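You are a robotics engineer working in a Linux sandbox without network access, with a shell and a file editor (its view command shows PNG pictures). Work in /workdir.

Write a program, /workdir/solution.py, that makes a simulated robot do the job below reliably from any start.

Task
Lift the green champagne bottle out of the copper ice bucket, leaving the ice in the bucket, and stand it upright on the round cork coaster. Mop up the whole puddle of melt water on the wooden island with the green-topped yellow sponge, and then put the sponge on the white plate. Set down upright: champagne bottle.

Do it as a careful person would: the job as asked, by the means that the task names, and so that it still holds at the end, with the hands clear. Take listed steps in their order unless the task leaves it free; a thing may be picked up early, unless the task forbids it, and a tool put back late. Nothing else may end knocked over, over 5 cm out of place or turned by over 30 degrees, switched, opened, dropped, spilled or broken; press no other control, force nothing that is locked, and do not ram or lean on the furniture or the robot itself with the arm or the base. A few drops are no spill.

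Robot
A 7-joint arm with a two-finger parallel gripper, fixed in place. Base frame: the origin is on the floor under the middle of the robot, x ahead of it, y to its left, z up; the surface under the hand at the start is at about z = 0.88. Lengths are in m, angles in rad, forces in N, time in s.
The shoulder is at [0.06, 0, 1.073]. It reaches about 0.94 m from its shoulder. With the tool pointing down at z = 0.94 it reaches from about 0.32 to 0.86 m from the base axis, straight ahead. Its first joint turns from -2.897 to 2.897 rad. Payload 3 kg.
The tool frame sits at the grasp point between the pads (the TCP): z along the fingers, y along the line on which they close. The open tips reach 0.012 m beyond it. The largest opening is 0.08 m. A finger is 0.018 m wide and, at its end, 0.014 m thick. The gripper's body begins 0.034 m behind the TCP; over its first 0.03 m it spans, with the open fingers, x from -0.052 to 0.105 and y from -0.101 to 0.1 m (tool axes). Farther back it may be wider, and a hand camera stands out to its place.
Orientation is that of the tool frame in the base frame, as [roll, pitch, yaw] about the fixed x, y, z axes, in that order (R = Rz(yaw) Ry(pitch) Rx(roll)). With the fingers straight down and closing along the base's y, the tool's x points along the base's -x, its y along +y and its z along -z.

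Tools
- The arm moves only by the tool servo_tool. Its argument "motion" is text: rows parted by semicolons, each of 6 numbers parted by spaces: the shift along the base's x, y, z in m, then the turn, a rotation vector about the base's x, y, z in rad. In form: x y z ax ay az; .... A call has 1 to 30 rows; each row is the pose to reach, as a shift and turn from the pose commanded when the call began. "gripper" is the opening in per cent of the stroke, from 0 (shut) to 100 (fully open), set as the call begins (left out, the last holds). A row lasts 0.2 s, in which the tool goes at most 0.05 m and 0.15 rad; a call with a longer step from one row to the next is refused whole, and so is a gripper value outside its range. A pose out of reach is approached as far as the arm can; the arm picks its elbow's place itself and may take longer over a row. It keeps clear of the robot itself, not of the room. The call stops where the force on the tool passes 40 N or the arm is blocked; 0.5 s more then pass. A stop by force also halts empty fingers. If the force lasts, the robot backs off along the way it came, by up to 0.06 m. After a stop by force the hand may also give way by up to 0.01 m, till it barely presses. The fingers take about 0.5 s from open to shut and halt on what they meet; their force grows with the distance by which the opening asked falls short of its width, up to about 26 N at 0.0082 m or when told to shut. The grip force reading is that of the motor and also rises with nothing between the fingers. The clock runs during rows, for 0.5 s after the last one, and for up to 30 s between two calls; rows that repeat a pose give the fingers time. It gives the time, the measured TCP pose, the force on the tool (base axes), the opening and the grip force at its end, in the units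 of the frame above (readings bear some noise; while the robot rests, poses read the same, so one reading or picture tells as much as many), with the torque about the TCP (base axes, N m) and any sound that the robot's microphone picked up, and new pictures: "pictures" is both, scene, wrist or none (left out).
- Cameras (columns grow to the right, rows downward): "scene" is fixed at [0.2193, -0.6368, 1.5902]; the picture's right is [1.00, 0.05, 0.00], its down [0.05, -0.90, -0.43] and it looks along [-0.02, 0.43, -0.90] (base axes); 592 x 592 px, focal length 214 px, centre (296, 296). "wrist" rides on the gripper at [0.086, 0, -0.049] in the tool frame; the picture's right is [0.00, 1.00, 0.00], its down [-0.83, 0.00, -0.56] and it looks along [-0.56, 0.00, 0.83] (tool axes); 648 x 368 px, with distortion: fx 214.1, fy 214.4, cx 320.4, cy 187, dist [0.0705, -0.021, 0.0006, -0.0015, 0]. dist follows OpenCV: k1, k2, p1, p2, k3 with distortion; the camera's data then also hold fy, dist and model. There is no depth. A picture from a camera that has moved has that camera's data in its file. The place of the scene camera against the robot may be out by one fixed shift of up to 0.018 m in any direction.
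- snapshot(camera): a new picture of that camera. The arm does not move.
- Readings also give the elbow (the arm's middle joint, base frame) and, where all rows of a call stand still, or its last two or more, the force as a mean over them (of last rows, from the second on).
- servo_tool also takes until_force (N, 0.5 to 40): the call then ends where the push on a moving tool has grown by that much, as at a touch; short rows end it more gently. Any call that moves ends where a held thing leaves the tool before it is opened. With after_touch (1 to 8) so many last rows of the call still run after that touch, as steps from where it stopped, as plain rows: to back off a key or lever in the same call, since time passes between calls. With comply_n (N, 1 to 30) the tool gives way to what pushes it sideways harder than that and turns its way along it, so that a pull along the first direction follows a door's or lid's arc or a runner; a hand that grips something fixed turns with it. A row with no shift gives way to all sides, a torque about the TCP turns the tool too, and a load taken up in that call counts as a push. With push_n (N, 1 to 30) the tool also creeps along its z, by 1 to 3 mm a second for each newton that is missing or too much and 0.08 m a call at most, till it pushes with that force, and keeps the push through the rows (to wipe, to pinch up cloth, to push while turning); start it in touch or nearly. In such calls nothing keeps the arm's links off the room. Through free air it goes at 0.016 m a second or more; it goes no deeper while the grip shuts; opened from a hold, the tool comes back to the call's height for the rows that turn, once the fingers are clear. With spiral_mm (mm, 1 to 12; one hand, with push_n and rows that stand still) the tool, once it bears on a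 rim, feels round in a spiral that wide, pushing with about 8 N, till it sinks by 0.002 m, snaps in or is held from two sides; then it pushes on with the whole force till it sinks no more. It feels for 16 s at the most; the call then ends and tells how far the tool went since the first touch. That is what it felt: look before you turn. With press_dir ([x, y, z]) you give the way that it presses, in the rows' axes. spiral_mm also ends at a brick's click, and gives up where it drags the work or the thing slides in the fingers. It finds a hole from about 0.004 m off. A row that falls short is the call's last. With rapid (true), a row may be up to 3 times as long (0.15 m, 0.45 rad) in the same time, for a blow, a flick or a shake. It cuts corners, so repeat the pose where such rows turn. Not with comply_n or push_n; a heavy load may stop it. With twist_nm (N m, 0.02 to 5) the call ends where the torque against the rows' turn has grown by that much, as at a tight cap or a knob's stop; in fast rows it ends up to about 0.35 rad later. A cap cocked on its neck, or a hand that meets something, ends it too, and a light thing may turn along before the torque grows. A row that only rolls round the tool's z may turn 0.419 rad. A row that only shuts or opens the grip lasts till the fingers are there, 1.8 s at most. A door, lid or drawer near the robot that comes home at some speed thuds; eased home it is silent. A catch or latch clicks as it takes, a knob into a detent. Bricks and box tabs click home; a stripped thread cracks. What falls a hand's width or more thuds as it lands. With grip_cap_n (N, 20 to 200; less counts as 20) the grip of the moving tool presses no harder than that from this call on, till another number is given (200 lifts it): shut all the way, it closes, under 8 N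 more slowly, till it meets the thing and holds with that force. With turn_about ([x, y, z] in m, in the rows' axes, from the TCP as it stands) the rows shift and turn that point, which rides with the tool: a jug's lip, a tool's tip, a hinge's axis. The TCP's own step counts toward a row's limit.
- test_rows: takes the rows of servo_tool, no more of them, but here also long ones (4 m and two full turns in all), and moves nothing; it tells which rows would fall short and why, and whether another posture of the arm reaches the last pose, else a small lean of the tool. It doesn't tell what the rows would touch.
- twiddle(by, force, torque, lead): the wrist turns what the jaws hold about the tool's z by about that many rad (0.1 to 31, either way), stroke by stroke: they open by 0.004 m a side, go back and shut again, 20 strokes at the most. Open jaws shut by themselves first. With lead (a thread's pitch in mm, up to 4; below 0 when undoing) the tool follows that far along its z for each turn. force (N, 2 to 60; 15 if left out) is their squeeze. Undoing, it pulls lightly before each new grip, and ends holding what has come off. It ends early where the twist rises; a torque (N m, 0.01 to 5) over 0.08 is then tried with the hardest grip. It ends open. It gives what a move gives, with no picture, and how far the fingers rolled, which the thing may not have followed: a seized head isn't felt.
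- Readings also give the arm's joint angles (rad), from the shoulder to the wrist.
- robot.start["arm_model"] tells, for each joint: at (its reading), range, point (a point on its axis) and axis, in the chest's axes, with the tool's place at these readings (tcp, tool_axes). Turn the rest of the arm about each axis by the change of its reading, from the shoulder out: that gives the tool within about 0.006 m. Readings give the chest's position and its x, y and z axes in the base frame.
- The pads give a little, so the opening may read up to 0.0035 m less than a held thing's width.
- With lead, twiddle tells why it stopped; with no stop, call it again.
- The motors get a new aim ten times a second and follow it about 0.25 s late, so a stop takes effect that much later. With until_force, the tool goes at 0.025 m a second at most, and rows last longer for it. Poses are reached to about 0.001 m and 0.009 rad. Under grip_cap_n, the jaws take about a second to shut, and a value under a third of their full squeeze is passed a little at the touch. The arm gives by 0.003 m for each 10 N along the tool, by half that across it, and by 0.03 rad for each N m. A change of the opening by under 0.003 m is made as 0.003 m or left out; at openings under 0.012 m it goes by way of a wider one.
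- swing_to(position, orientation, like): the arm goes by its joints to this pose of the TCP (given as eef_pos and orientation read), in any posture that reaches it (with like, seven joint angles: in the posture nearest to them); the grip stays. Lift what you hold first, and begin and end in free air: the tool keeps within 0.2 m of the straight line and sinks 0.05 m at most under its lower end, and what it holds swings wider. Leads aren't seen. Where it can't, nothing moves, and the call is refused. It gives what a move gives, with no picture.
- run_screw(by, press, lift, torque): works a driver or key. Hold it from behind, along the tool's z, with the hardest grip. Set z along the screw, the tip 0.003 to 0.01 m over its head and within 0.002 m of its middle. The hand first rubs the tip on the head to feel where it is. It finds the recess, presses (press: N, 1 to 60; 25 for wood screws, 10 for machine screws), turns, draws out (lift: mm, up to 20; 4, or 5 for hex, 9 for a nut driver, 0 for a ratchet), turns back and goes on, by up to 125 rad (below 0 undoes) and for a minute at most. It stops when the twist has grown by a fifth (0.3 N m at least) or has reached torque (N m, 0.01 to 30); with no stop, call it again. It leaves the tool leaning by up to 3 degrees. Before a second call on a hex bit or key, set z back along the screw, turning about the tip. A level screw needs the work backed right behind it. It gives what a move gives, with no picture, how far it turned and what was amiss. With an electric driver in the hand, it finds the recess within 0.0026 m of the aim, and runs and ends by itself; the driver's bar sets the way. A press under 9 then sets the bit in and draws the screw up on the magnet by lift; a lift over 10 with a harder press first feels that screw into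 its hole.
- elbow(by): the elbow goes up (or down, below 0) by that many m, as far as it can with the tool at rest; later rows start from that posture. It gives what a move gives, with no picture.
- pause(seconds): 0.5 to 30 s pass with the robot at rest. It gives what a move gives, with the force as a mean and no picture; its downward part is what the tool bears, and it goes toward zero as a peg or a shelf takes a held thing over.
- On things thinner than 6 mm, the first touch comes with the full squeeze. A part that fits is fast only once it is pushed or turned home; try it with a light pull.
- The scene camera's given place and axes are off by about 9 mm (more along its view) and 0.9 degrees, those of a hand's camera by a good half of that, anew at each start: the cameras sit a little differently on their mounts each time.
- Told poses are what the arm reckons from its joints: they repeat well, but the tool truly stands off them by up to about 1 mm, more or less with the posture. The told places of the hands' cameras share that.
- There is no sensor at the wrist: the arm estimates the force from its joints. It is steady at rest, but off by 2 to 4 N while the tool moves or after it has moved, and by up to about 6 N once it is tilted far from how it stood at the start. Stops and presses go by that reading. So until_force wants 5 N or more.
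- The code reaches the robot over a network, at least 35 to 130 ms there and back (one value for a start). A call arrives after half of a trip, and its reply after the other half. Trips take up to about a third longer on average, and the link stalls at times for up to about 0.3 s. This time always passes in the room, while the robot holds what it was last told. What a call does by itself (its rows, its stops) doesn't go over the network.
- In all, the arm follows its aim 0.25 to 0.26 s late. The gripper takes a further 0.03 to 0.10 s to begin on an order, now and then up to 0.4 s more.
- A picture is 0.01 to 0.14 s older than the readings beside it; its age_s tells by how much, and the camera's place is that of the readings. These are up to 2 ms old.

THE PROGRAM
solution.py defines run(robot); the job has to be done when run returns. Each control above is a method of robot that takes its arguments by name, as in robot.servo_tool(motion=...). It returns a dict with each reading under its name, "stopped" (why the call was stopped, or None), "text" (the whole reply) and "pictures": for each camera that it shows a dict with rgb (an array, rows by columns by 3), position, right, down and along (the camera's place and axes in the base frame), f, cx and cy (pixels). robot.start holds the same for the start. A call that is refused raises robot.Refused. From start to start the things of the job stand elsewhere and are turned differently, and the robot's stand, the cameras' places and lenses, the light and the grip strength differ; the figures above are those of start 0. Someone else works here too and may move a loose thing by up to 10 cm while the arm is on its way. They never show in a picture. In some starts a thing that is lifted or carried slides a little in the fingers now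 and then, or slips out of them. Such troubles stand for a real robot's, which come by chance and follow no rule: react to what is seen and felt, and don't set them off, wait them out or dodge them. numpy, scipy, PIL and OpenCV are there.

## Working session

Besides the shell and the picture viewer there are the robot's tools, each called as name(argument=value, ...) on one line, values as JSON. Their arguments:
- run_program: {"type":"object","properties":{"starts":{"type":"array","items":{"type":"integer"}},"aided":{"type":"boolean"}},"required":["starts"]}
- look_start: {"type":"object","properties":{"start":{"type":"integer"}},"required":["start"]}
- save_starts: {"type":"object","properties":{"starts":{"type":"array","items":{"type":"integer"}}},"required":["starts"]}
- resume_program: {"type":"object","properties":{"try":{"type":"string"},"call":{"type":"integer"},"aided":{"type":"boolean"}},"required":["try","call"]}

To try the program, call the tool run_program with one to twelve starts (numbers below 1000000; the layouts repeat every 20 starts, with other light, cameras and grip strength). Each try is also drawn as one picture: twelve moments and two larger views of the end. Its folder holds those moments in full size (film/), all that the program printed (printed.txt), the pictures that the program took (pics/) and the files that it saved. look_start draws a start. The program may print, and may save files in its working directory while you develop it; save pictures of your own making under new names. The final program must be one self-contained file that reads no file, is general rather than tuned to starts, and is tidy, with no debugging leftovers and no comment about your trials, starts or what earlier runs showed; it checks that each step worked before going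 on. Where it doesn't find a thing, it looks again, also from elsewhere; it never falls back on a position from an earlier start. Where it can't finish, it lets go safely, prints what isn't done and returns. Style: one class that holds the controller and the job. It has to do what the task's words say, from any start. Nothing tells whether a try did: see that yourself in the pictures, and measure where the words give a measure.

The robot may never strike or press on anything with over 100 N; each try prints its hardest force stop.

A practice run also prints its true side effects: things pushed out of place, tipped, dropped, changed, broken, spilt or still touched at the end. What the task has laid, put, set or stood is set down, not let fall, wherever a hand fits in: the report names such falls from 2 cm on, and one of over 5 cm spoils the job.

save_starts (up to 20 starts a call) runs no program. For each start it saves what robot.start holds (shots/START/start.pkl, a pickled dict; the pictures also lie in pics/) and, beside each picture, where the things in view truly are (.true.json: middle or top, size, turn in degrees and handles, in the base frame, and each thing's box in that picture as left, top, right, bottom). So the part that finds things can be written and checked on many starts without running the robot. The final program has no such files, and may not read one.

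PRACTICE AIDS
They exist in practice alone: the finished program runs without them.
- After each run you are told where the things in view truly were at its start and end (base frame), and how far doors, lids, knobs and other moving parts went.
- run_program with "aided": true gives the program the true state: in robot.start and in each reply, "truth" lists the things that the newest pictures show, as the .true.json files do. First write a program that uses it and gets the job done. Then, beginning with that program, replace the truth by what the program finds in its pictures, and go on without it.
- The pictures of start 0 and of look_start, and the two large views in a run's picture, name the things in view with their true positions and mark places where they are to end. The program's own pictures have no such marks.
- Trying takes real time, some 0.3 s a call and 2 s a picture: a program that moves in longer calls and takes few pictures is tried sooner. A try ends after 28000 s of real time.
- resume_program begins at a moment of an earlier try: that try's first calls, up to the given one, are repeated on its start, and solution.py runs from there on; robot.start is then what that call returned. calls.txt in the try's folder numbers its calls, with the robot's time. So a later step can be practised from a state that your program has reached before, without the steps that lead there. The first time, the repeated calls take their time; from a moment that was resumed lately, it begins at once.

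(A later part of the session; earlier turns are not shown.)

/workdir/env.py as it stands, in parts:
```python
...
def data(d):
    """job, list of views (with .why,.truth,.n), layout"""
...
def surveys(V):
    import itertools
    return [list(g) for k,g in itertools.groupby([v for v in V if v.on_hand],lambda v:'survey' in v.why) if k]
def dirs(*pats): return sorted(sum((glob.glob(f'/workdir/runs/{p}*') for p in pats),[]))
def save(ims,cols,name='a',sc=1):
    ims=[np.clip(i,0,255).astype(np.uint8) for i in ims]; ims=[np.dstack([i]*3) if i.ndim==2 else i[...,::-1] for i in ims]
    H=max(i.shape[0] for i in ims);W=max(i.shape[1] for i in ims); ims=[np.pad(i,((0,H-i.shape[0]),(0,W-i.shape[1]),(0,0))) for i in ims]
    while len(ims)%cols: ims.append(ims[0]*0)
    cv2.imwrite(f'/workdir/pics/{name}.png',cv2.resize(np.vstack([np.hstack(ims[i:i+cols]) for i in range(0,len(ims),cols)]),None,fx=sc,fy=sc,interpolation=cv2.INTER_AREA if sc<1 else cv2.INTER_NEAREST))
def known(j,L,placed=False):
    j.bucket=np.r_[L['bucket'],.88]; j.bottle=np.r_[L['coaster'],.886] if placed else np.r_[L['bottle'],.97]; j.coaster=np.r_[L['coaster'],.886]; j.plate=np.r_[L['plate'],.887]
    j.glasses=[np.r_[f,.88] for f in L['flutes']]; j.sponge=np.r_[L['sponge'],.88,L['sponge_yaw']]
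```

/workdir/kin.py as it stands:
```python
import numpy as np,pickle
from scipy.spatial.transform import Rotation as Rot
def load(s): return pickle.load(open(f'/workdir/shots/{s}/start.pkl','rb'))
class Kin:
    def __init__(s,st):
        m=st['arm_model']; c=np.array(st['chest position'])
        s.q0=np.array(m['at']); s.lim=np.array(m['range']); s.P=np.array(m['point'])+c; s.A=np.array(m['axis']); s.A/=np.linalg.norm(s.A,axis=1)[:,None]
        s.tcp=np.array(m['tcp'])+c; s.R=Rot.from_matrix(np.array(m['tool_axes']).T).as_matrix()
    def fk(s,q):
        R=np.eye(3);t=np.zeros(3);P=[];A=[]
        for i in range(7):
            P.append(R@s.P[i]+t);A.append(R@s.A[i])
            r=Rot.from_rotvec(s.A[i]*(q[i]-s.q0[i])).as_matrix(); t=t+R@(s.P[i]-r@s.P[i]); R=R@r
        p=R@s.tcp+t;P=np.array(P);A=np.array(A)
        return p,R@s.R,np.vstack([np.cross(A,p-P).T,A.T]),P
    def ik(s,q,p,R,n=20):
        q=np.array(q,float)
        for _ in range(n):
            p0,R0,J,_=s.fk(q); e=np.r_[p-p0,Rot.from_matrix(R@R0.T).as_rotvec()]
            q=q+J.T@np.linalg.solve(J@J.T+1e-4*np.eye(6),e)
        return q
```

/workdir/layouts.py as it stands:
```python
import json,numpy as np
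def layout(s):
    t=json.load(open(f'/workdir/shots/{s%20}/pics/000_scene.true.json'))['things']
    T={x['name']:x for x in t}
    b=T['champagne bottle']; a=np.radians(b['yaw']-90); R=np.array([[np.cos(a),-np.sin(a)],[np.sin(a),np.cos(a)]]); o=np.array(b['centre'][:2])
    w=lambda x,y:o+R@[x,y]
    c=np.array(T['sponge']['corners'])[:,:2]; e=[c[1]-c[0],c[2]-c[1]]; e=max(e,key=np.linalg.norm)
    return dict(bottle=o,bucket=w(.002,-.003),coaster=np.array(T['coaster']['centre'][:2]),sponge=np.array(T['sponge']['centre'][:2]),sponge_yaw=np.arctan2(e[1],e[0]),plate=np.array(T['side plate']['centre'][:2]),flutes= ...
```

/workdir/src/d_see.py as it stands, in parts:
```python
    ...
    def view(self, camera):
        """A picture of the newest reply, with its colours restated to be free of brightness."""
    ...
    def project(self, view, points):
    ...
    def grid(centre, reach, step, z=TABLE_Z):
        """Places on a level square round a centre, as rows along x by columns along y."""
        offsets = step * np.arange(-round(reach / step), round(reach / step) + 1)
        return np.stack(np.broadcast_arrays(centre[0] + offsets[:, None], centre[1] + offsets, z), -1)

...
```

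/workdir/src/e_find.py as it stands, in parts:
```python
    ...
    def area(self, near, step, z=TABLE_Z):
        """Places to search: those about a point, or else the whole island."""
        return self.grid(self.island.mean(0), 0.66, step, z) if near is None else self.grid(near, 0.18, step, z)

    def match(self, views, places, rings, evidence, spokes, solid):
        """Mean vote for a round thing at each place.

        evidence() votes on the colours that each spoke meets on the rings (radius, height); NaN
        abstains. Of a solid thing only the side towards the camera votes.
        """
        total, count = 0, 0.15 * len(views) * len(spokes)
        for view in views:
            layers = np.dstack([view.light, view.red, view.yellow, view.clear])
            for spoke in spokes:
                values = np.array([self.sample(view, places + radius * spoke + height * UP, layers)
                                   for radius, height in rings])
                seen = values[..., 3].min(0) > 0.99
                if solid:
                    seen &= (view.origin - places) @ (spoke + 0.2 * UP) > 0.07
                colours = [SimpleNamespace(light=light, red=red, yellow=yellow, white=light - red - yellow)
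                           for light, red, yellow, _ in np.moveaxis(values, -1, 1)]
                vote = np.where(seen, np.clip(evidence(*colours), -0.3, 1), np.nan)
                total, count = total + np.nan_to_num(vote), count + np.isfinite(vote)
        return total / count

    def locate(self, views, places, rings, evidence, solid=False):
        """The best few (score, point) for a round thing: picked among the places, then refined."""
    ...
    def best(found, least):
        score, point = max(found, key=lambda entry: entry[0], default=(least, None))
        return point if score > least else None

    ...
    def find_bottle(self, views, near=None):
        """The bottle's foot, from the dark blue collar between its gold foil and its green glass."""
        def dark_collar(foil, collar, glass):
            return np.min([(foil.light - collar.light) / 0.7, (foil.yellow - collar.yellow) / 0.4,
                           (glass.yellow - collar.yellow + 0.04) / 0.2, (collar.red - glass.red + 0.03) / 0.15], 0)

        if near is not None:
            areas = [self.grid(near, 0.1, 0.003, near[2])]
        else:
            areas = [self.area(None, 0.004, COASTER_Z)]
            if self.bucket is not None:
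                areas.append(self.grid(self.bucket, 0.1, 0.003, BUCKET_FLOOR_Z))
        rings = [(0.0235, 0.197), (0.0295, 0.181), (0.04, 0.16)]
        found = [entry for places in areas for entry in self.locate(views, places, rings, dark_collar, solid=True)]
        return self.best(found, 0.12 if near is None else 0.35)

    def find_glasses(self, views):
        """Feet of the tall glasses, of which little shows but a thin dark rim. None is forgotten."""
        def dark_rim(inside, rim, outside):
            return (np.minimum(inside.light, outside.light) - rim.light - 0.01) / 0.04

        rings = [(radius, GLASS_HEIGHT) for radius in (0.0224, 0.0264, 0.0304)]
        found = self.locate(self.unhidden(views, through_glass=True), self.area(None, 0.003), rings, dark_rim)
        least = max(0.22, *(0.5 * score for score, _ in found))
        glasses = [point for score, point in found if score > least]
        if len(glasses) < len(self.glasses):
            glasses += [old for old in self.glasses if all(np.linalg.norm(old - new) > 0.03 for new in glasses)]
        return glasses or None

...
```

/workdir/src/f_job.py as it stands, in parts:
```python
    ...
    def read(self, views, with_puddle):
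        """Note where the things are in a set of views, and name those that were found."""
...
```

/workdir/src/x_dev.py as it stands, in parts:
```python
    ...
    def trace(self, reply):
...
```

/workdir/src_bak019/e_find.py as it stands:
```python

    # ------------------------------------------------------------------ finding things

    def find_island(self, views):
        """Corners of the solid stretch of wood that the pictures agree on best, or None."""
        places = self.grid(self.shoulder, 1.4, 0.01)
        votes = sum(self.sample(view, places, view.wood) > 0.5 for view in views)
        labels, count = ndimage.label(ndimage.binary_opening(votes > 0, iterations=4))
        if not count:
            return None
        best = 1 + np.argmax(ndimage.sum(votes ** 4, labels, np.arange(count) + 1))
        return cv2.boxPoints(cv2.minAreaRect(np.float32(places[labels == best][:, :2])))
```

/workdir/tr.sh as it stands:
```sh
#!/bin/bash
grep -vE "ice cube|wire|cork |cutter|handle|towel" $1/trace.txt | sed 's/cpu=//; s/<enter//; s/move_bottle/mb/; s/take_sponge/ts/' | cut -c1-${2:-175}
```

```bash
cd /workdir && grep -E "^\s+\[(1[0-9]|2[0-9]|3[0-2])\]" runs/006_start15/trace.txt | sed 's/cpu=[0-9]* //; s/q=\[[^]]*\]//; s/send<run<run//; s/.mean force.: \[[^]]*\]//' | cut -c1-170; cat > solution.py <<'EOF'
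import numpy as np
def run(robot):
    def show(r):
        print(r["time_s"], r["eef_pos"][2], r["ft_force"][2], r["gripper_width"], r["grasp_force"], r["stopped"], r.get("heard"))
    show(robot.start)
    for w in (0.028, 0.0315, 0.0348):
        show(robot.servo_tool(motion="0 0 0 0 0 0;0 0 0 0 0 0", gripper=w/0.08*100))
    for k in range(5):
        r = robot.servo_tool(motion="0 0 0.005 0 0 0;0 0 0.01 0 0 0")
        show(r)
EOF
```

```text
  [10] t=16.7 send<grip<run p=[0.6789, -0.1544, 1.2751] F=[-0.2, 2.6, 1.6] T=[-0.4, -0.43, -0.32] w=0.0384 g=23.8   {}
  [11] t=17.9  p=[0.6793, -0.1544, 1.2752] F=[-0.2, 2.2, -6.7] T=[-0.4, -0.47, -0.29] w=0.0384 g=24.5   
  [12] t=19.1  p=[0.6791, -0.1544, 1.2763] F=[0.5, 2.2, -13.0] T=[-0.37, -0.5, -0.21] w=0.0384 g=23.6   
  [13] t=20.3  p=[0.6793, -0.1547, 1.2783] F=[0.1, 1.9, -14.6] T=[-0.22, -0.57, -0.24] w=0.0381 g=23.1   
  [14] t=21.6  p=[0.6795, -0.1546, 1.2801] F=[0.9, 2.0, -15.1] T=[-0.11, -0.5, -0.3] w=0.0378 g=22.8   
  [15] t=22.8  p=[0.6791, -0.1551, 1.2845] F=[0.5, 2.0, -15.8] T=[-0.15, -0.54, -0.39] w=0.0381 g=23.5   
  [16] t=24.0  p=[0.6796, -0.1549, 1.2863] F=[0.9, 2.6, -15.7] T=[-0.19, -0.59, -0.26] w=0.0381 g=23.1   
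  [17] t=25.2  p=[0.6794, -0.1547, 1.2891] F=[1.7, 2.9, -15.5] T=[-0.22, -0.54, -0.3] w=0.0378 g=23.0   
  [18] t=26.4  p=[0.6791, -0.155, 1.2907] F=[1.7, 1.5, -14.6] T=[-0.04, -0.38, -0.19] w=0.0378 g=23.5   
  [19] t=27.6  p=[0.6792, -0.1549, 1.2923] F=[1.6, 0.8, -14.7] T=[-0.08, -0.53, -0.29] w=0.0378 g=22.9   
  [20] t=28.5 send<snap<run p=[0.6793, -0.1549, 1.2922] F=[1.5, 0.8, -15.0] T=[-0.06, -0.57, -0.3] w=0.0378 g=22.6   {}
  [21] t=31.5  p=[0.6793, -0.1546, 1.3326] F=[1.4, 1.2, -17.2] T=[0.06, -0.73, -0.18] w=0.0378 g=23.0   {}
  [22] t=34.5  p=[0.6797, -0.1548, 1.2924] F=[-0.7, 0.4, -15.5] T=[-0.11, -0.59, -0.33] w=0.0378 g=22.8   {}
  [23] t=36.3  p=[0.6794, -0.1546, 1.3328] F=[0.2, 2.2, -17.5] T=[0.04, -0.89, -0.25] w=0.0378 g=23.2   {}
  [24] t=38.1  p=[0.6794, -0.1545, 1.2923] F=[1.1, 2.5, -17.5] T=[-0.13, -0.73, -0.17] w=0.0378 g=22.5   {}
  [25] t=39.5  p=[0.6793, -0.1551, 1.333] F=[0.6, 1.4, -16.7] T=[0.02, -0.58, -0.3] w=0.0378 g=21.9   {}
  [26] t=40.9  p=[0.6793, -0.1549, 1.2929] F=[0.2, 1.0, -17.1] T=[-0.03, -0.53, -0.19] w=0.0378 g=22.5   {}
  [27] t=42.6  p=[0.6791, -0.1543, 1.3332] F=[1.7, 0.4, -1.2] T=[0.09, -0.53, 0.06] w=0.0352 g=20.5   {, 'heard': 'pop'}
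  [28] t=44.3  p=[0.6773, -0.1556, 1.3011] F=[-0.8, 1.1, 17.7] T=[0.29, -0.39, -0.1] w=0.0378 g=23.5   {}
  [29] t=45.1 send<snap<run p=[0.6773, -0.1556, 1.3011] F=[-0.8, 1.3, 17.7] T=[0.29, -0.37, -0.11] w=0.0378 g=22.7   {}
```

resume_program(try="023_start214", call=23)

```text
start 214: the program ran to its end; ended at 79 s after 8 calls; force stops 0; side effects: champagne is still touched; picture: runs/025_start214/film.png
truly, at the start (base frame, m): champagne bottle middle [0.715, -0.12, 1.12], turned 135.0 degrees; coaster middle [0.436, 0.085, 0.883], turned 43.0 degrees; sponge middle [0.561, 0.487, 0.896]; side plate middle [0.73, 0.606, 0.89], turned 117.0 degrees; champagne flute middle [0.379, 0.258, 1.023], turned 135.0 degrees; champagne flute middle [0.407, 0.374, 1.023], turned 135.0 degrees; right bucket ring handle middle [0.638, -0.03, 1.033], turned to 0.1 degrees (shut 0.0, open 150.0); foil hood middle [0.717, -0.116, 1.273], turned 135.0 degrees; foil cutter middle [0.468, 0.182, 0.886], turned -65.0 degrees; foil cutter jaw middle [0.44, 0.173, 0.886], turned to -0.0 degrees (shut 0.0, open 22.0); ice cube middle [0.7, -0.059, 0.944], turned -160.0 degrees
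truly, at the end (base frame, m): champagne bottle middle [0.708, -0.141, 1.156], turned 144.0 degrees; coaster middle [0.436, 0.085, 0.883], turned 43.0 degrees; sponge middle [0.561, 0.487, 0.896]; side plate middle [0.73, 0.606, 0.89], turned 117.0 degrees; foil hood middle [0.709, -0.136, 1.309], turned 144.0 degrees; copper ice bucket middle [0.718, -0.121, 0.993], turned 131.0 degrees
truly, parts that move: right bucket ring handle turns from 0 (shut) to 150 (open) degrees: 0.1 at the start, 0.1 to 0.1 on the way, 0.1 at the end; foil cutter jaw turns from 0 (shut) to 22 (open) degrees: -0 at the start, -0 to -0 on the way, -0 at the end
70.1 1.2209 -20.0 0.0363 37.8 None None
71.1 1.221 -20.0 0.0363 38.5 None None
72.1 1.2223 -15.1 0.0355 20.3 None None
73.5 1.2231 -16.0 0.0355 20.0 None None
75.0 1.2302 -8.8 0.0337 33.3 stopped in row 2: the held thing left the tool; the commanded pose is now the measured one None
76.0 1.237 -19.9 0.0329 30.7 None None
77.0 1.247 -19.0 0.0329 31.0 None None
78.0 1.2574 -20.2 0.0329 30.8 None None
79.0 1.2682 -19.7 0.0329 30.2 None None
```

```bash
cd /workdir && ./tr.sh runs/023_start201 150 | grep -vE "swing<look_from|look<look_from|   sponge 0|^mount" | awk '/^enter/{e=$0; if ($2<0.03) print; next} {print}' | sed 's/ q=\[.*//' | cut -c1-130 | sed -n 1,110p
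```

```text
  [0] t=0.0 1 __init__<run<<module> p=[0.0965 0.4152 1.2491] F=[0.0 0.0 0.0] w=0.0801 g=0.2
  [1] t=1.8 1 glide<run p=[0.0965 0.4145 1.3497] F=[-1.2 0.2 0.8] w=0.0801 g=0.1
   scores bright_rim [0.7, 0.22, 0.16]
found bucket [0.471, 0.127, 0.88]
   scores dark_collar [0.06, 0.02, 0.01]
   scores dark_collar [0.06, 0.0, -0.02]
found bottle None
   scores dark_rim [0.56, 0.55, 0.17]
found glasses [[0.158, 0.623, 0.88], [0.13, 0.507, 0.88]]
   scores cork_edge [0.82, 0.15, 0.1]
found coaster [0.137, 0.361, 0.886]
   scores white_edge [0.82, 0.23, 0.22]
found plate [0.67, 0.645, 0.887]
found sponge [0.371, 0.81, 0.88, 1.504]
found puddle (array([0.356, 0.466]), 612)
   scores bright_rim [0.49, 0.23, 0.2]
found bucket [0.47, 0.125, 0.88]
   scores dark_collar [0.2, 0.02, 0.01]
   scores dark_collar [0.17, 0.02, 0.0]
found bottle [0.471, 0.105, 0.886]
   scores dark_rim [0.56, 0.53, 0.19]
found glasses [[0.158, 0.622, 0.88], [0.131, 0.506, 0.88]]
   scores cork_edge [0.83, 0.09, 0.09]
found coaster [0.137, 0.36, 0.886]
   scores white_edge [0.79, 0.29, 0.2]
found plate [0.669, 0.645, 0.887]
found sponge [0.371, 0.808, 0.88, 1.504]
enter -0.031 [1.618 1.248] [-0.48 -0.05 -0.    2.34  1.21  1.96  0.78]
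   scores bright_rim [0.68, 0.19, 0.19]
found bucket [0.471, 0.126, 0.88]
   scores dark_collar [0.06, 0.03, 0.01]
   scores dark_collar [0.08, 0.0, -0.03]
found bottle None
   scores dark_rim [0.56, 0.55, 0.15]
found glasses [[0.158, 0.622, 0.88], [0.131, 0.507, 0.88]]
   scores cork_edge [0.83, 0.14, 0.09]
found coaster [0.137, 0.36, 0.886]
   scores white_edge [0.81, 0.24, 0.23]
found plate [0.669, 0.645, 0.887]
found sponge [0.371, 0.809, 0.88, 1.499]
   scores bright_rim [0.49, 0.24, 0.21]
found bucket [0.47, 0.125, 0.88]
   scores dark_collar [0.18, 0.02, 0.01]
   scores dark_collar [0.16, 0.01, 0.01]
found bottle [0.474, 0.108, 0.886]
   scores dark_rim [0.56, 0.55, 0.18]
found glasses [[0.158, 0.622, 0.88], [0.131, 0.506, 0.88]]
   scores cork_edge [0.83, 0.17, 0.08]
found coaster [0.137, 0.361, 0.886]
   scores white_edge [0.79, 0.28, 0.2]
found plate [0.669, 0.645, 0.887]
found sponge [0.37, 0.809, 0.88, 1.532]
enter -0.033 [1.817 0.923] [-0.42  0.11 -0.    2.14  1.12  2.08  0.77]
   scores bright_rim [0.71, 0.19, 0.17]
found bucket [0.471, 0.126, 0.88]
   scores dark_collar [0.08, 0.07, 0.01]
   scores dark_collar [0.11, 0.0, -0.01]
found bottle None
   scores dark_rim [0.58, 0.55, 0.11]
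found glasses [[0.158, 0.622, 0.88], [0.131, 0.506, 0.88]]
   scores cork_edge [0.83, 0.12, 0.09]
found coaster [0.137, 0.361, 0.886]
   scores white_edge [0.82, 0.24, 0.22]
found plate [0.669, 0.645, 0.887]
found sponge [0.37, 0.809, 0.88, 1.512]
   scores bright_rim [0.53, 0.21, 0.2]
found bucket [0.47, 0.126, 0.88]
   scores dark_collar [0.16, 0.02, 0.01]
   scores dark_collar [0.14, 0.01, 0.0]
found bottle [0.47, 0.109, 0.886]
   scores dark_rim [0.61, 0.61, 0.18]
found glasses [[0.158, 0.622, 0.88], [0.131, 0.506, 0.88]]
   scores cork_edge [0.83, 0.11, 0.06]
found coaster [0.137, 0.36, 0.886]
   scores white_edge [0.79, 0.28, 0.2]
found plate [0.669, 0.645, 0.887]
found sponge [0.371, 0.809, 0.88, 1.515]
enter -0.034 [1.574 1.536] [-0.48 -0.09 -0.    2.39  1.23  1.93  0.78]
   scores bright_rim [0.69, 0.21, 0.2]
found bucket [0.471, 0.127, 0.88]
   scores dark_collar [0.06, 0.05, 0.01]
   scores dark_collar [0.06, 0.01, -0.01]
found bottle None
   scores dark_rim [0.57, 0.52, 0.08]
found glasses [[0.158, 0.623, 0.88], [0.131, 0.506, 0.88]]
   scores cork_edge [0.82, 0.15, 0.09]
found coaster [0.137, 0.36, 0.886]
   scores white_edge [0.82, 0.24, 0.21]
found plate [0.67, 0.645, 0.887]
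found sponge [0.371, 0.809, 0.88, 1.499]
   scores bright_rim [0.53, 0.23, 0.16]
found bucket [0.47, 0.126, 0.88]
   scores dark_collar [0.14, 0.01, 0.01]
   scores dark_collar [0.1, 0.01, 0.0]
found bottle [0.467, 0.11, 0.886]
   scores dark_rim [0.58, 0.55, 0.15]
found glasses [[0.158, 0.622, 0.88], [0.131, 0.506, 0.88]]
   scores cork_edge [0.83, 0.08, 0.08]
found coaster [0.137, 0.36, 0.886]
   scores white_edge [0.79, 0.28, 0.2]
found plate [0.669, 0.645, 0.887]
found sponge [0.371, 0.808, 0.88, 1.508]
enter -0.035 [1.426 1.854] [-0.51 -0.23  0.    2.54  1.32  1.84  0.79]
   scores bright_rim [0.69, 0.2, 0.19]
found bucket [0.47, 0.126, 0.88]
   scores dark_collar [0.06, 0.06, 0.01]
   scores dark_collar [0.08, 0.01, -0.0]
found bottle None
   scores dark_rim [0.54, 0.53, 0.06]
found glasses [[0.158, 0.623, 0.88], [0.13, 0.507, 0.88]]
```

```bash
cd /workdir && cat env.py; cat t4.py; cat pm.py; ls runs/023_start201/*.pkl | head -14 | tr '\n' ' '
```

```text
import time,sys,pickle,glob,os
from kin import load
from layouts import layout
exec(''.join(open(f'/workdir/src/{n}.py').read() for n in ['a_head','b_base','c_arm','d_see','e_find','f_job'] if os.path.exists(f'/workdir/src/{n}.py'))+'    def trace(self,r): pass\n    def log(self,*a): VERB and print(*a)\n')
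VERB=False
np.set_printoptions(precision=3,suppress=True,linewidth=190)
def data(d):
    """job, list of views (with .why,.truth,.n), layout"""
    fs=sorted(glob.glob(d+'/r*.pkl')); r0=pickle.load(open(fs[0],'rb')); j=ChampagneJob(SimpleNamespace(start=r0)); s=int(d.split('start')[-1]); L=layout(s)
    j.ahead=j.bearing(L['w'](.25,.28)); V=[]
    for f in fs:
        r=pickle.load(open(f,'rb')); j.note(r)
        for c in r['pictures']:
            j.held=r.get('held'); v=j.view(c); v.why=r['why']; v.truth={t['name']:t for t in r.get('truth',[])}; v.n=int(f[-7:-4]); v.held=r.get('held'); v.cam=c; v.reply=r; V.append(v)
    if r.get('mount') is not None: j.mount=r['mount']
    if os.path.exists(d+'/mount.npy'): j.mount=np.load(d+'/mount.npy')
    j.held=None; j.island=j.find_island(V[:2])
    return j,V,L
def surveys(V):
    import itertools
    return [list(g) for k,g in itertools.groupby([v for v in V if v.on_hand],lambda v:'survey' in v.why) if k]
def dirs(*pats): return sorted(sum((glob.glob(f'/workdir/runs/{p}*') for p in pats),[]))
def save(ims,cols,name='a',sc=1):
    ims=[np.clip(i,0,255).astype(np.uint8) for i in ims]; ims=[np.dstack([i]*3) if i.ndim==2 else i[...,::-1] for i in ims]
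    H=max(i.shape[0] for i in ims);W=max(i.shape[1] for i in ims); ims=[np.pad(i,((0,H-i.shape[0]),(0,W-i.shape[1]),(0,0))) for i in ims]
    while len(ims)%cols: ims.append(ims[0]*0)
    cv2.imwrite(f'/workdir/pics/{name}.png',cv2.resize(np.vstack([np.hstack(ims[i:i+cols]) for i in range(0,len(ims),cols)]),None,fx=sc,fy=sc,interpolation=cv2.INTER_AREA if sc<1 else cv2.INTER_NEAREST))
def known(j,L,placed=False):
    j.bucket=np.r_[L['bucket'],.88]; j.bottle=np.r_[L['coaster'],.886] if placed else np.r_[L['bottle'],.97]; j.coaster=np.r_[L['coaster'],.886]; j.plate=np.r_[L['plate'],.887]
    j.glasses=[np.r_[f,.88] for f in L['flutes']]; j.sponge=np.r_[L['sponge'],.88,L['sponge_yaw']]
from env import *
from multiprocessing import Pool
cv2.setNumThreads(1)
def f(d):
    j,V,L=data(d); S=surveys(V); out=''
    for W in S[:2]:
        T={}; [T.update(v.truth) for v in W]
        out+='\n'+d[-3:]
        tr=dict(bucket=L['bucket'],bottle=T['champagne bottle']['centre'][:2],glasses=L['flutes'],coaster=L['coaster'],plate=L['plate'],sponge=L['sponge'],puddle=L['puddle'])
        for n in tr:
            p=getattr(j,'find_'+n)(W); out+=' |%s '%n[:2]
            if p is not None: setattr(j,n,p)
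            if n=='puddle':
                g=[s for s,q in j.puddles if np.linalg.norm(q.mean(0)-L['puddle'])<.03]; b=[s for s,q in j.puddles if np.linalg.norm(q.mean(0)-L['puddle'])>=.03]
                out+='%.2f %.2f n%d'%(max(g+[0]),max(b+[0]),0 if p is None else len(p)); continue
            if n=='sponge' and p is not None: out+='z%d a%d'%((p[2]-.8799)*1000,np.degrees((p[3]-L['sponge_yaw']+np.pi/2)%np.pi-np.pi/2))
            else: out+=' '.join('%.2f'%s for s in j.scores[n=='glasses':][:2])
            out+=' --' if p is None else ' e%.0f'%(1000*max(np.linalg.norm(q[:2]-np.reshape(tr[n],(-1,2)),axis=1).min() for q in np.atleast_2d(p)))
    return out
print(''.join(Pool(2).map(f,dirs(*sys.argv[1:]))))
# pm.py rundir cam cols scale idx...
import sys,pickle,numpy as np,cv2
d,cam,cols,sc=sys.argv[1],sys.argv[2],int(sys.argv[3]),float(sys.argv[4])
ims=[]
for n in sys.argv[5:]:
    im=pickle.load(open(f'{d}/r{int(n):03d}.pkl','rb'))['pictures'][cam]['rgb'][:,:,::-1].copy()
    im=cv2.resize(im,None,fx=sc,fy=sc,interpolation=cv2.INTER_AREA if sc<1 else cv2.INTER_CUBIC); cv2.putText(im,n,(4,16),0,.5,(0,0,255),2); ims.append(im)
while len(ims)%cols: ims.append(ims[0]*0)
cv2.imwrite('pics/a.png',np.vstack([np.hstack(ims[i:i+cols]) for i in range(0,len(ims),cols)]))
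runs/023_start201/r000.pkl runs/023_start201/r004.pkl runs/023_start201/r007.pkl runs/023_start201/r010.pkl runs/023_start201/r013.pkl runs/023_start201/r016.pkl runs/023_start201/r018.pkl runs/023_start201/r021.pkl runs/023_start201/r023.pkl runs/023_start201/r025.pkl runs/023_start201/r027.pkl runs/023_start201/r030.pkl runs/023_start201/r033.pkl runs/023_start201/r035.pkl 
```

```bash
cd /workdir && cat > t6.py <<'EOF'
from env import *
d=sys.argv[1]
j,V,L=data('runs/'+d); W=[v for v in V if v.on_hand and 'survey' in v.why][:12]; known(j,L)
print(j.mount*1000, j.bottle)
ims=[]
for v in W:
    u=j.project(v,j.bottle+.2*UP).astype(int); im=np.pad(v.rgb,((40,40),(40,40),(0,0)))
    c=im[max(u[1],0):max(u[1],0)+80,max(u[0],0):max(u[0],0)+80]
    if c.shape[:2]!=(80,80): c=np.zeros((80,80,3))
    c=cv2.resize(c,None,fx=3,fy=3,interpolation=cv2.INTER_CUBIC)
    for r,h in [(0.0235, 0.197), (0.0295, 0.181), (0.04, 0.16)]:
        for s in SPOKES:
            if (v.origin-j.bottle)@(s+.2*UP)>.07:
                p=(j.project(v,j.bottle+r*s+h*UP)-u+40.5)*3; cv2.circle(c,(int(p[0]),int(p[1])),1,(255,0,0),-1)
    ims.append(c); print((v.origin-j.bottle).round(2))
save(ims,6)
EOF
python t6.py 023_start201
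```

```text
[ 0.369  1.031  4.48   4.214 -8.191 -4.697] [0.467 0.128 0.97 ]Traceback (most recent call last):
  File "/workdir/t6.py", line 16, in <module>
    save(ims,6)
    ~~~~^^^^^^^
  File "/workdir/env.py", line 25, in save
    H=max(i.shape[0] for i in ims);W=max(i.shape[1] for i in ims); ims=[np.pad(i,((0,H-i.shape[0]),(0,W-i.shape[1]),(0,0))) for i in ims]
ValueError: max() iterable argument is empty
```

View /workdir/pics/a.png

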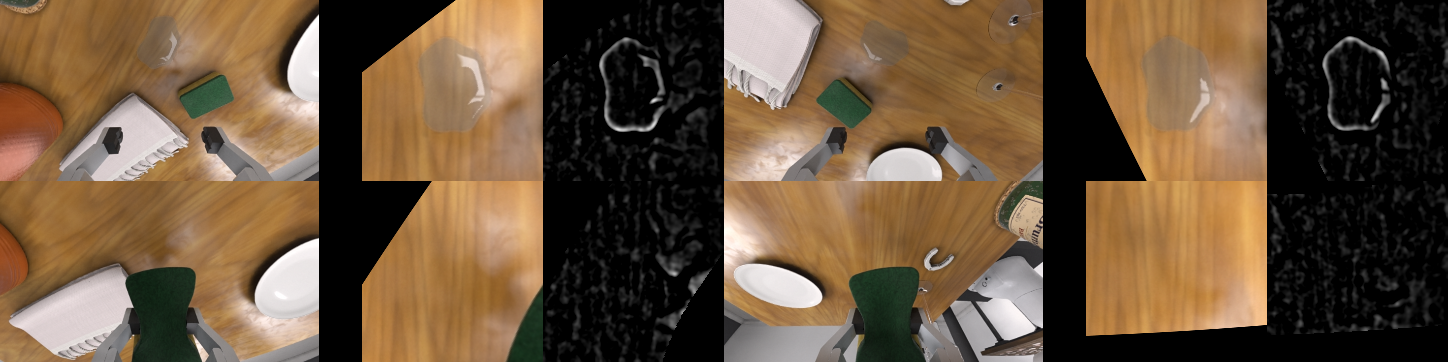

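```bash
cd /workdir && sed -i "s/v.why=r\['why'\]/v.why=r['why']+['survey']*('look_from' in r['why'])/; s/j.held=r.get('held'); v=j.view(c)/j.tilt=0.5 if r.get('held')=='sponge' else None; v=j.view(c)/; s/j.held=None; j.island/j.tilt=None; j.island/" env.py && python t6.py 023_start201
```

```text
[ 0.369  1.031  4.48   4.214 -8.191 -4.697] [0.467 0.128 0.97 ]
[-0.34  0.28  0.49]
[-0.15  0.17  0.5 ]
[-0.02  0.    0.5 ]
[0.08 0.02 0.54]
[-0.06  0.33  0.48]
[-0.08  0.33  0.53]
[-0.42  0.32  0.47]
[-0.19  0.27  0.48]
[-0.03  0.12  0.47]
[0.11 0.14 0.54]
[-0.15  0.41  0.46]
[-0.14  0.45  0.52]
```

View /workdir/pics/a.png

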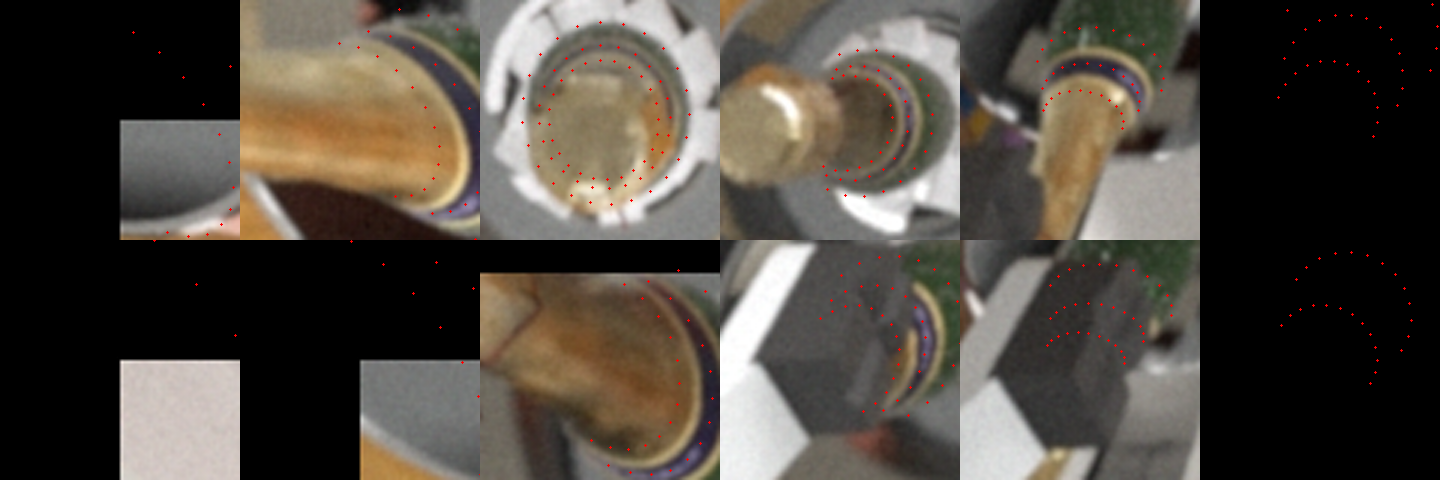

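```bash
cd /workdir && cat > t7.py <<'EOF'
from env import *
from multiprocessing import Pool
cv2.setNumThreads(1)
def f(d):
    j,V,L=data(d); S=surveys(V); out=d[-3:]
    j.bucket=np.r_[L['bucket'],.88]
    S=[W[i:i+6] for W in S for i in range(0,len(W),6)]
    loc=j.locate
    for W in S[:2]+S[2:][-1:]:
        F=[]
        def l(*a,**k):
            r=loc(*a,**k); F.extend(r); return r
        j.locate=l; j.find_bottle(W)
        tr=[np.r_[L['bottle'],.97],np.r_[L['coaster'],.886]]
        e=[min(np.linalg.norm(p-t) for t in tr) for s,p in F]
        good=max([(s,ee) for (s,p),ee in zip(F,e) if ee<.015]+[(0,0)]); bad=max([(s,np.linalg.norm(p[:2]-L['bucket']),p[2]) for (s,p),ee in zip(F,e) if ee>=.015])
        out+=' | %.2f e%.0f  bad %.2f d%.2f %s'%(good[0],good[1]*1000,bad[0],bad[1],'hi' if bad[2]>.9 else 'lo')
    return out
print('\n'.join(Pool(2).map(f,dirs(*sys.argv[1:]))))
EOF
python t7.py 019 020 022 023
```

```text
100 | 0.35 e1  bad 0.19 d0.08 lo | 0.48 e12  bad 0.03 d0.10 hi
101 | 0.36 e3  bad 0.19 d0.11 lo | 0.49 e11  bad 0.08 d0.63 lo
103 | 0.49 e1  bad 0.54 d0.08 lo | 0.41 e7  bad 0.03 d0.41 lo
104 | 0.52 e6  bad 0.55 d0.09 lo | 0.48 e6  bad 0.03 d0.16 lo
105 | 0.48 e0  bad 0.52 d0.09 lo | 0.38 e7  bad 0.06 d0.15 lo
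107 | 0.31 e1  bad 0.17 d0.08 lo | 0.47 e10  bad 0.02 d0.15 lo
108 | 0.44 e3  bad 0.54 d0.08 lo | 0.44 e12  bad 0.03 d0.15 lo
109 | 0.53 e4  bad 0.54 d0.10 lo | 0.49 e14  bad 0.06 d0.15 lo
111 | 0.34 e0  bad 0.19 d0.07 lo | 0.37 e7  bad 0.03 d0.41 lo
rt2 | 0.49 e1  bad 0.54 d0.09 lo | 0.43 e3  bad 0.05 d0.15 lo
110 | 0.47 e1  bad 0.17 d0.07 lo | 0.42 e8  bad 0.02 d0.14 lo
112 | 0.37 e1  bad 0.17 d0.07 lo | 0.37 e4  bad 0.03 d0.09 hi
114 | 0.41 e1  bad 0.31 d0.09 lo | 0.41 e3  bad 0.02 d0.40 lo
115 | 0.43 e1  bad 0.18 d0.08 lo | 0.36 e7  bad 0.03 d0.45 lo
116 | 0.42 e3  bad 0.21 d0.08 lo | 0.39 e11  bad 0.02 d0.45 lo
117 | 0.53 e1  bad 0.14 d0.10 lo | 0.45 e8  bad 0.03 d0.15 lo
118 | 0.43 e1  bad 0.19 d0.09 lo | 0.39 e11  bad 0.03 d0.15 lo
119 | 0.25 e2  bad 0.13 d0.06 lo | 0.39 e9  bad 0.01 d0.53 lo
110 | 0.47 e1  bad 0.17 d0.08 lo | 0.44 e7  bad 0.03 d0.14 lo | 0.42 e7  bad 0.03 d0.09 hi
201 | 0.06 e1  bad 0.06 d0.05 lo | 0.17 e3  bad 0.20 d0.02 lo | 0.26 e1  bad 0.01 d0.12 hi
202 | 0.47 e0  bad 0.27 d0.09 lo | 0.37 e3  bad 0.02 d0.15 lo
206 | 0.48 e1  bad 0.18 d0.08 lo | 0.46 e5  bad 0.02 d0.09 hi
207 | 0.20 e2  bad 0.07 d0.09 lo | 0.38 e4  bad 0.00 d0.14 lo
211 | 0.22 e3  bad 0.08 d0.09 lo | 0.34 e2  bad 0.02 d0.40 lo
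212 | 0.41 e1  bad 0.14 d0.07 lo | 0.44 e5  bad 0.04 d0.11 hi | 0.42 e5  bad 0.02 d0.08 hi
214 | 0.48 e3  bad 0.14 d0.09 lo | 0.48 e12  bad 0.15 d0.09 lo | 0.32 e4  bad 0.02 d0.09 hi
219 | 0.21 e2  bad 0.07 d0.06 lo | 0.40 e4  bad 0.00 d0.46 lo
```

```bash
cd /workdir && cat t5.py; cp -r src src_bak023; python - <<'EOF'
import re
p='src/e_find.py'; s=open(p).read()
s=s.replace("seen &= (view.origin - places) @ (spoke + 0.2 * UP) > 0.07","seen &= (view.origin - places) @ spoke > 0.03")
old=s[s.index("        if near is not None:\n            areas"):s.index("    def find_glasses")]
new='''        def beside_bucket(point):
            return self.bucket is None or np.linalg.norm(point - self.bucket) > 0.135

        rings = [(0.0235, 0.197), (0.0295, 0.181), (0.04, 0.16)]
        if near is not None:
            return self.best(self.locate(views, self.grid(near, 0.1, 0.003, near[2]), rings, dark_collar, True), 0.35)
        found = self.locate(views, self.area(None, 0.004, COASTER_Z), rings, dark_collar, True)
        found = [(score, point) for score, point in found if beside_bucket(point)]
        if self.bucket is not None:
            found += self.locate(views, self.grid(self.bucket, 0.1, 0.003, BUCKET_FLOOR_Z), rings, dark_collar, True)
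        return self.best(found, 0.15)

'''
s=s.replace(old,new); open(p,'w').write(s)
EOF
python t7.py 020 022 023
```

```text
from env import *
from multiprocessing import Pool
cv2.setNumThreads(1)
def f(d):
    j,V,L=data(d); S=surveys(V); out=d[-3:]
    for k,W in enumerate(S[:2]):
        known(j,L,k); p=j.find_sponge(W); j.puddle=j.find_puddle(W)
        out+=' |sp '+('--' if p is None else 'z%d e%.0f'%((p[2]-.8799)*1000,1000*np.linalg.norm(p[:2]-L['sponge'])))
        g=[s for s,q in j.puddles if np.linalg.norm(q.mean(0)-L['puddle'])<.03]; b=[s for s,q in j.puddles if np.linalg.norm(q.mean(0)-L['puddle'])>=.03]
        out+=' pu %.3f %.3f n%d'%(max(g+[0]),max(b+[0]),0 if j.puddle is None else len(j.puddle))
    out+=' |drops '+' '.join('%4s'%(None if r is None else len(r)) for r in [j.find_drops([v]) for v in V if 'peek' in v.why])
    v=V[-1]; p=j.find_sponge([v],j.plate); t=v.truth['sponge']['centre']; out+=' |sp '+('--' if p is None else 'e%.0f'%(1000*np.linalg.norm(p[:2]-t[:2])))
    return out
print('\n'.join(Pool(2).map(f,dirs(*sys.argv[1:]))))
110 | 0.53 e1  bad 0.17 d0.07 lo | 0.53 e8  bad 0.04 d0.15 lo
112 | 0.45 e0  bad 0.19 d0.07 lo | 0.46 e4  bad 0.03 d0.09 hi
114 | 0.48 e1  bad 0.28 d0.09 lo | 0.53 e3  bad 0.04 d0.15 lo
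115 | 0.51 e1  bad 0.20 d0.08 lo | 0.47 e7  bad 0.04 d0.14 lo
116 | 0.50 e3  bad 0.22 d0.08 lo | 0.52 e11  bad 0.03 d0.10 hi
117 | 0.54 e1  bad 0.16 d0.10 lo | 0.60 e8  bad 0.03 d0.15 lo
118 | 0.51 e1  bad 0.20 d0.09 lo | 0.51 e11  bad 0.04 d0.15 lo
119 | 0.37 e2  bad 0.15 d0.07 lo | 0.41 e9  bad 0.02 d0.11 hi
110 | 0.55 e1  bad 0.17 d0.08 lo | 0.55 e7  bad 0.03 d0.15 lo | 0.52 e7  bad 0.03 d0.14 lo
201 | 0.23 e2  bad 0.13 d0.05 lo | 0.20 e3  bad 0.24 d0.02 lo | 0.39 e1  bad 0.01 d0.14 lo
202 | 0.52 e0  bad 0.27 d0.10 lo | 0.48 e3  bad 0.04 d0.15 lo
206 | 0.53 e1  bad 0.17 d0.09 lo | 0.57 e5  bad 0.03 d0.14 lo
207 | 0.43 e3  bad 0.08 d0.09 lo | 0.45 e4  bad 0.01 d0.66 lo
211 | 0.34 e3  bad 0.09 d0.09 lo | 0.45 e2  bad 0.02 d0.40 lo
212 | 0.46 e1  bad 0.15 d0.07 lo | 0.55 e5  bad 0.03 d0.11 hi | 0.53 e5  bad 0.02 d0.08 hi
214 | 0.53 e2  bad 0.16 d0.09 lo | 0.54 e12  bad 0.17 d0.10 lo | 0.50 e4  bad 0.04 d0.15 lo
219 | 0.42 e2  bad 0.11 d0.06 lo | 0.44 e4  bad 0.01 d0.12 hi
```

```bash
cd /workdir && python - <<'EOF'
import re,glob
for f in sorted(glob.glob('runs/02[023]*/trace.txt')):
    L=[l for l in open(f) if re.search(r'grip<move_bottle|glide<move_bottle|<carry|<set_down',l)]
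    F=[float(re.search(r'F=\[\S+ \S+ (\S+)\]',l)[1]) for l in L]
    n=[re.search(r'cpu=\d+ (\w)\w(\w)\w*<(\w)',l) for l in L]
    if F: print(f[5:17],' '.join(f"{m[3] if m[2]=='i' and l.split()[3].startswith('glide') else 'G'}{x-F[0]:.0f}" for m,x,l in zip(n,F,L)))
EOF
```

```text
020_start110 m0 G1 m-19 m-20 m-18 m-17 s-18 s-17 G-2 s-1 s-3
020_start112 m0 G1 m-15 m-14 m-16 m-16 s-15 s-16 G-0 s0 s-1
020_start114 m0 G-1 m-18 m-19 m-18 m-18 m-16 s-15 s0 G-2 s-3 s-2
020_start115 m0 G1 m-16 m-15 m-15 m-13 s-15 s-15 G1 s1 s0
020_start116 m0 G-1 m-18 m-19 m-18 m-18 s-18 s-17 G-2 s-3 s-2
020_start117 m0 G-1 m-16 m-18 m-17 m-17 s-16 s-17 G-1 s-0 s-2
020_start118 m0 G-1 m-17 m-17 m-17 m-17 s-16 s-17 G-1 s-2 s-2
020_start119 m0 G-0 m-19 m-18 m-18 m-18 s-18 s-18 G-3 s-2 s-3
022_start110 m0 G-2 m-18 c-19 c-18 c-16 c-18 s-17 G-2 s-2 s-3
023_start201 m0 G-1 m-17 c-16 c-16 c-17 c-17 c-17 s-18 G-3 s-3 s-3
023_start202 m0 G1 m-16 c-16 c-16 c-16 c-15 s-16 G-1 s-1 s-3
023_start206 m0 G0 m-18 c-17 c-16 c-16 c-17 s-16 G-1 s-1 s-2
023_start207 m0 G-1 m-19 c-18 c-19 c-18 c-18 s-12 G-3 s-2 s-3
023_start211 m0 G-0 m-17 c-19 c-16 c-18 c-17 s-18 G-3 s-1 s-2
023_start212 m0 G0 m-20 c-19 c-16 c-17 c-16 s-17 G-1 s-4 s-3
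023_start214 m0 G0 m-17 c-2 c0 c-0 c1 c-1 c-2 c0 c0 c1 G1 s0 s1 m2 G-0 m-16 c-16 c-14 c-16 c-16 c-14 s-15 G2 s1 s-0
023_start219 m0 G-0 m-19 c-20 c-20 c-19 c-18 s-20 G-4 s-4 s-4
```

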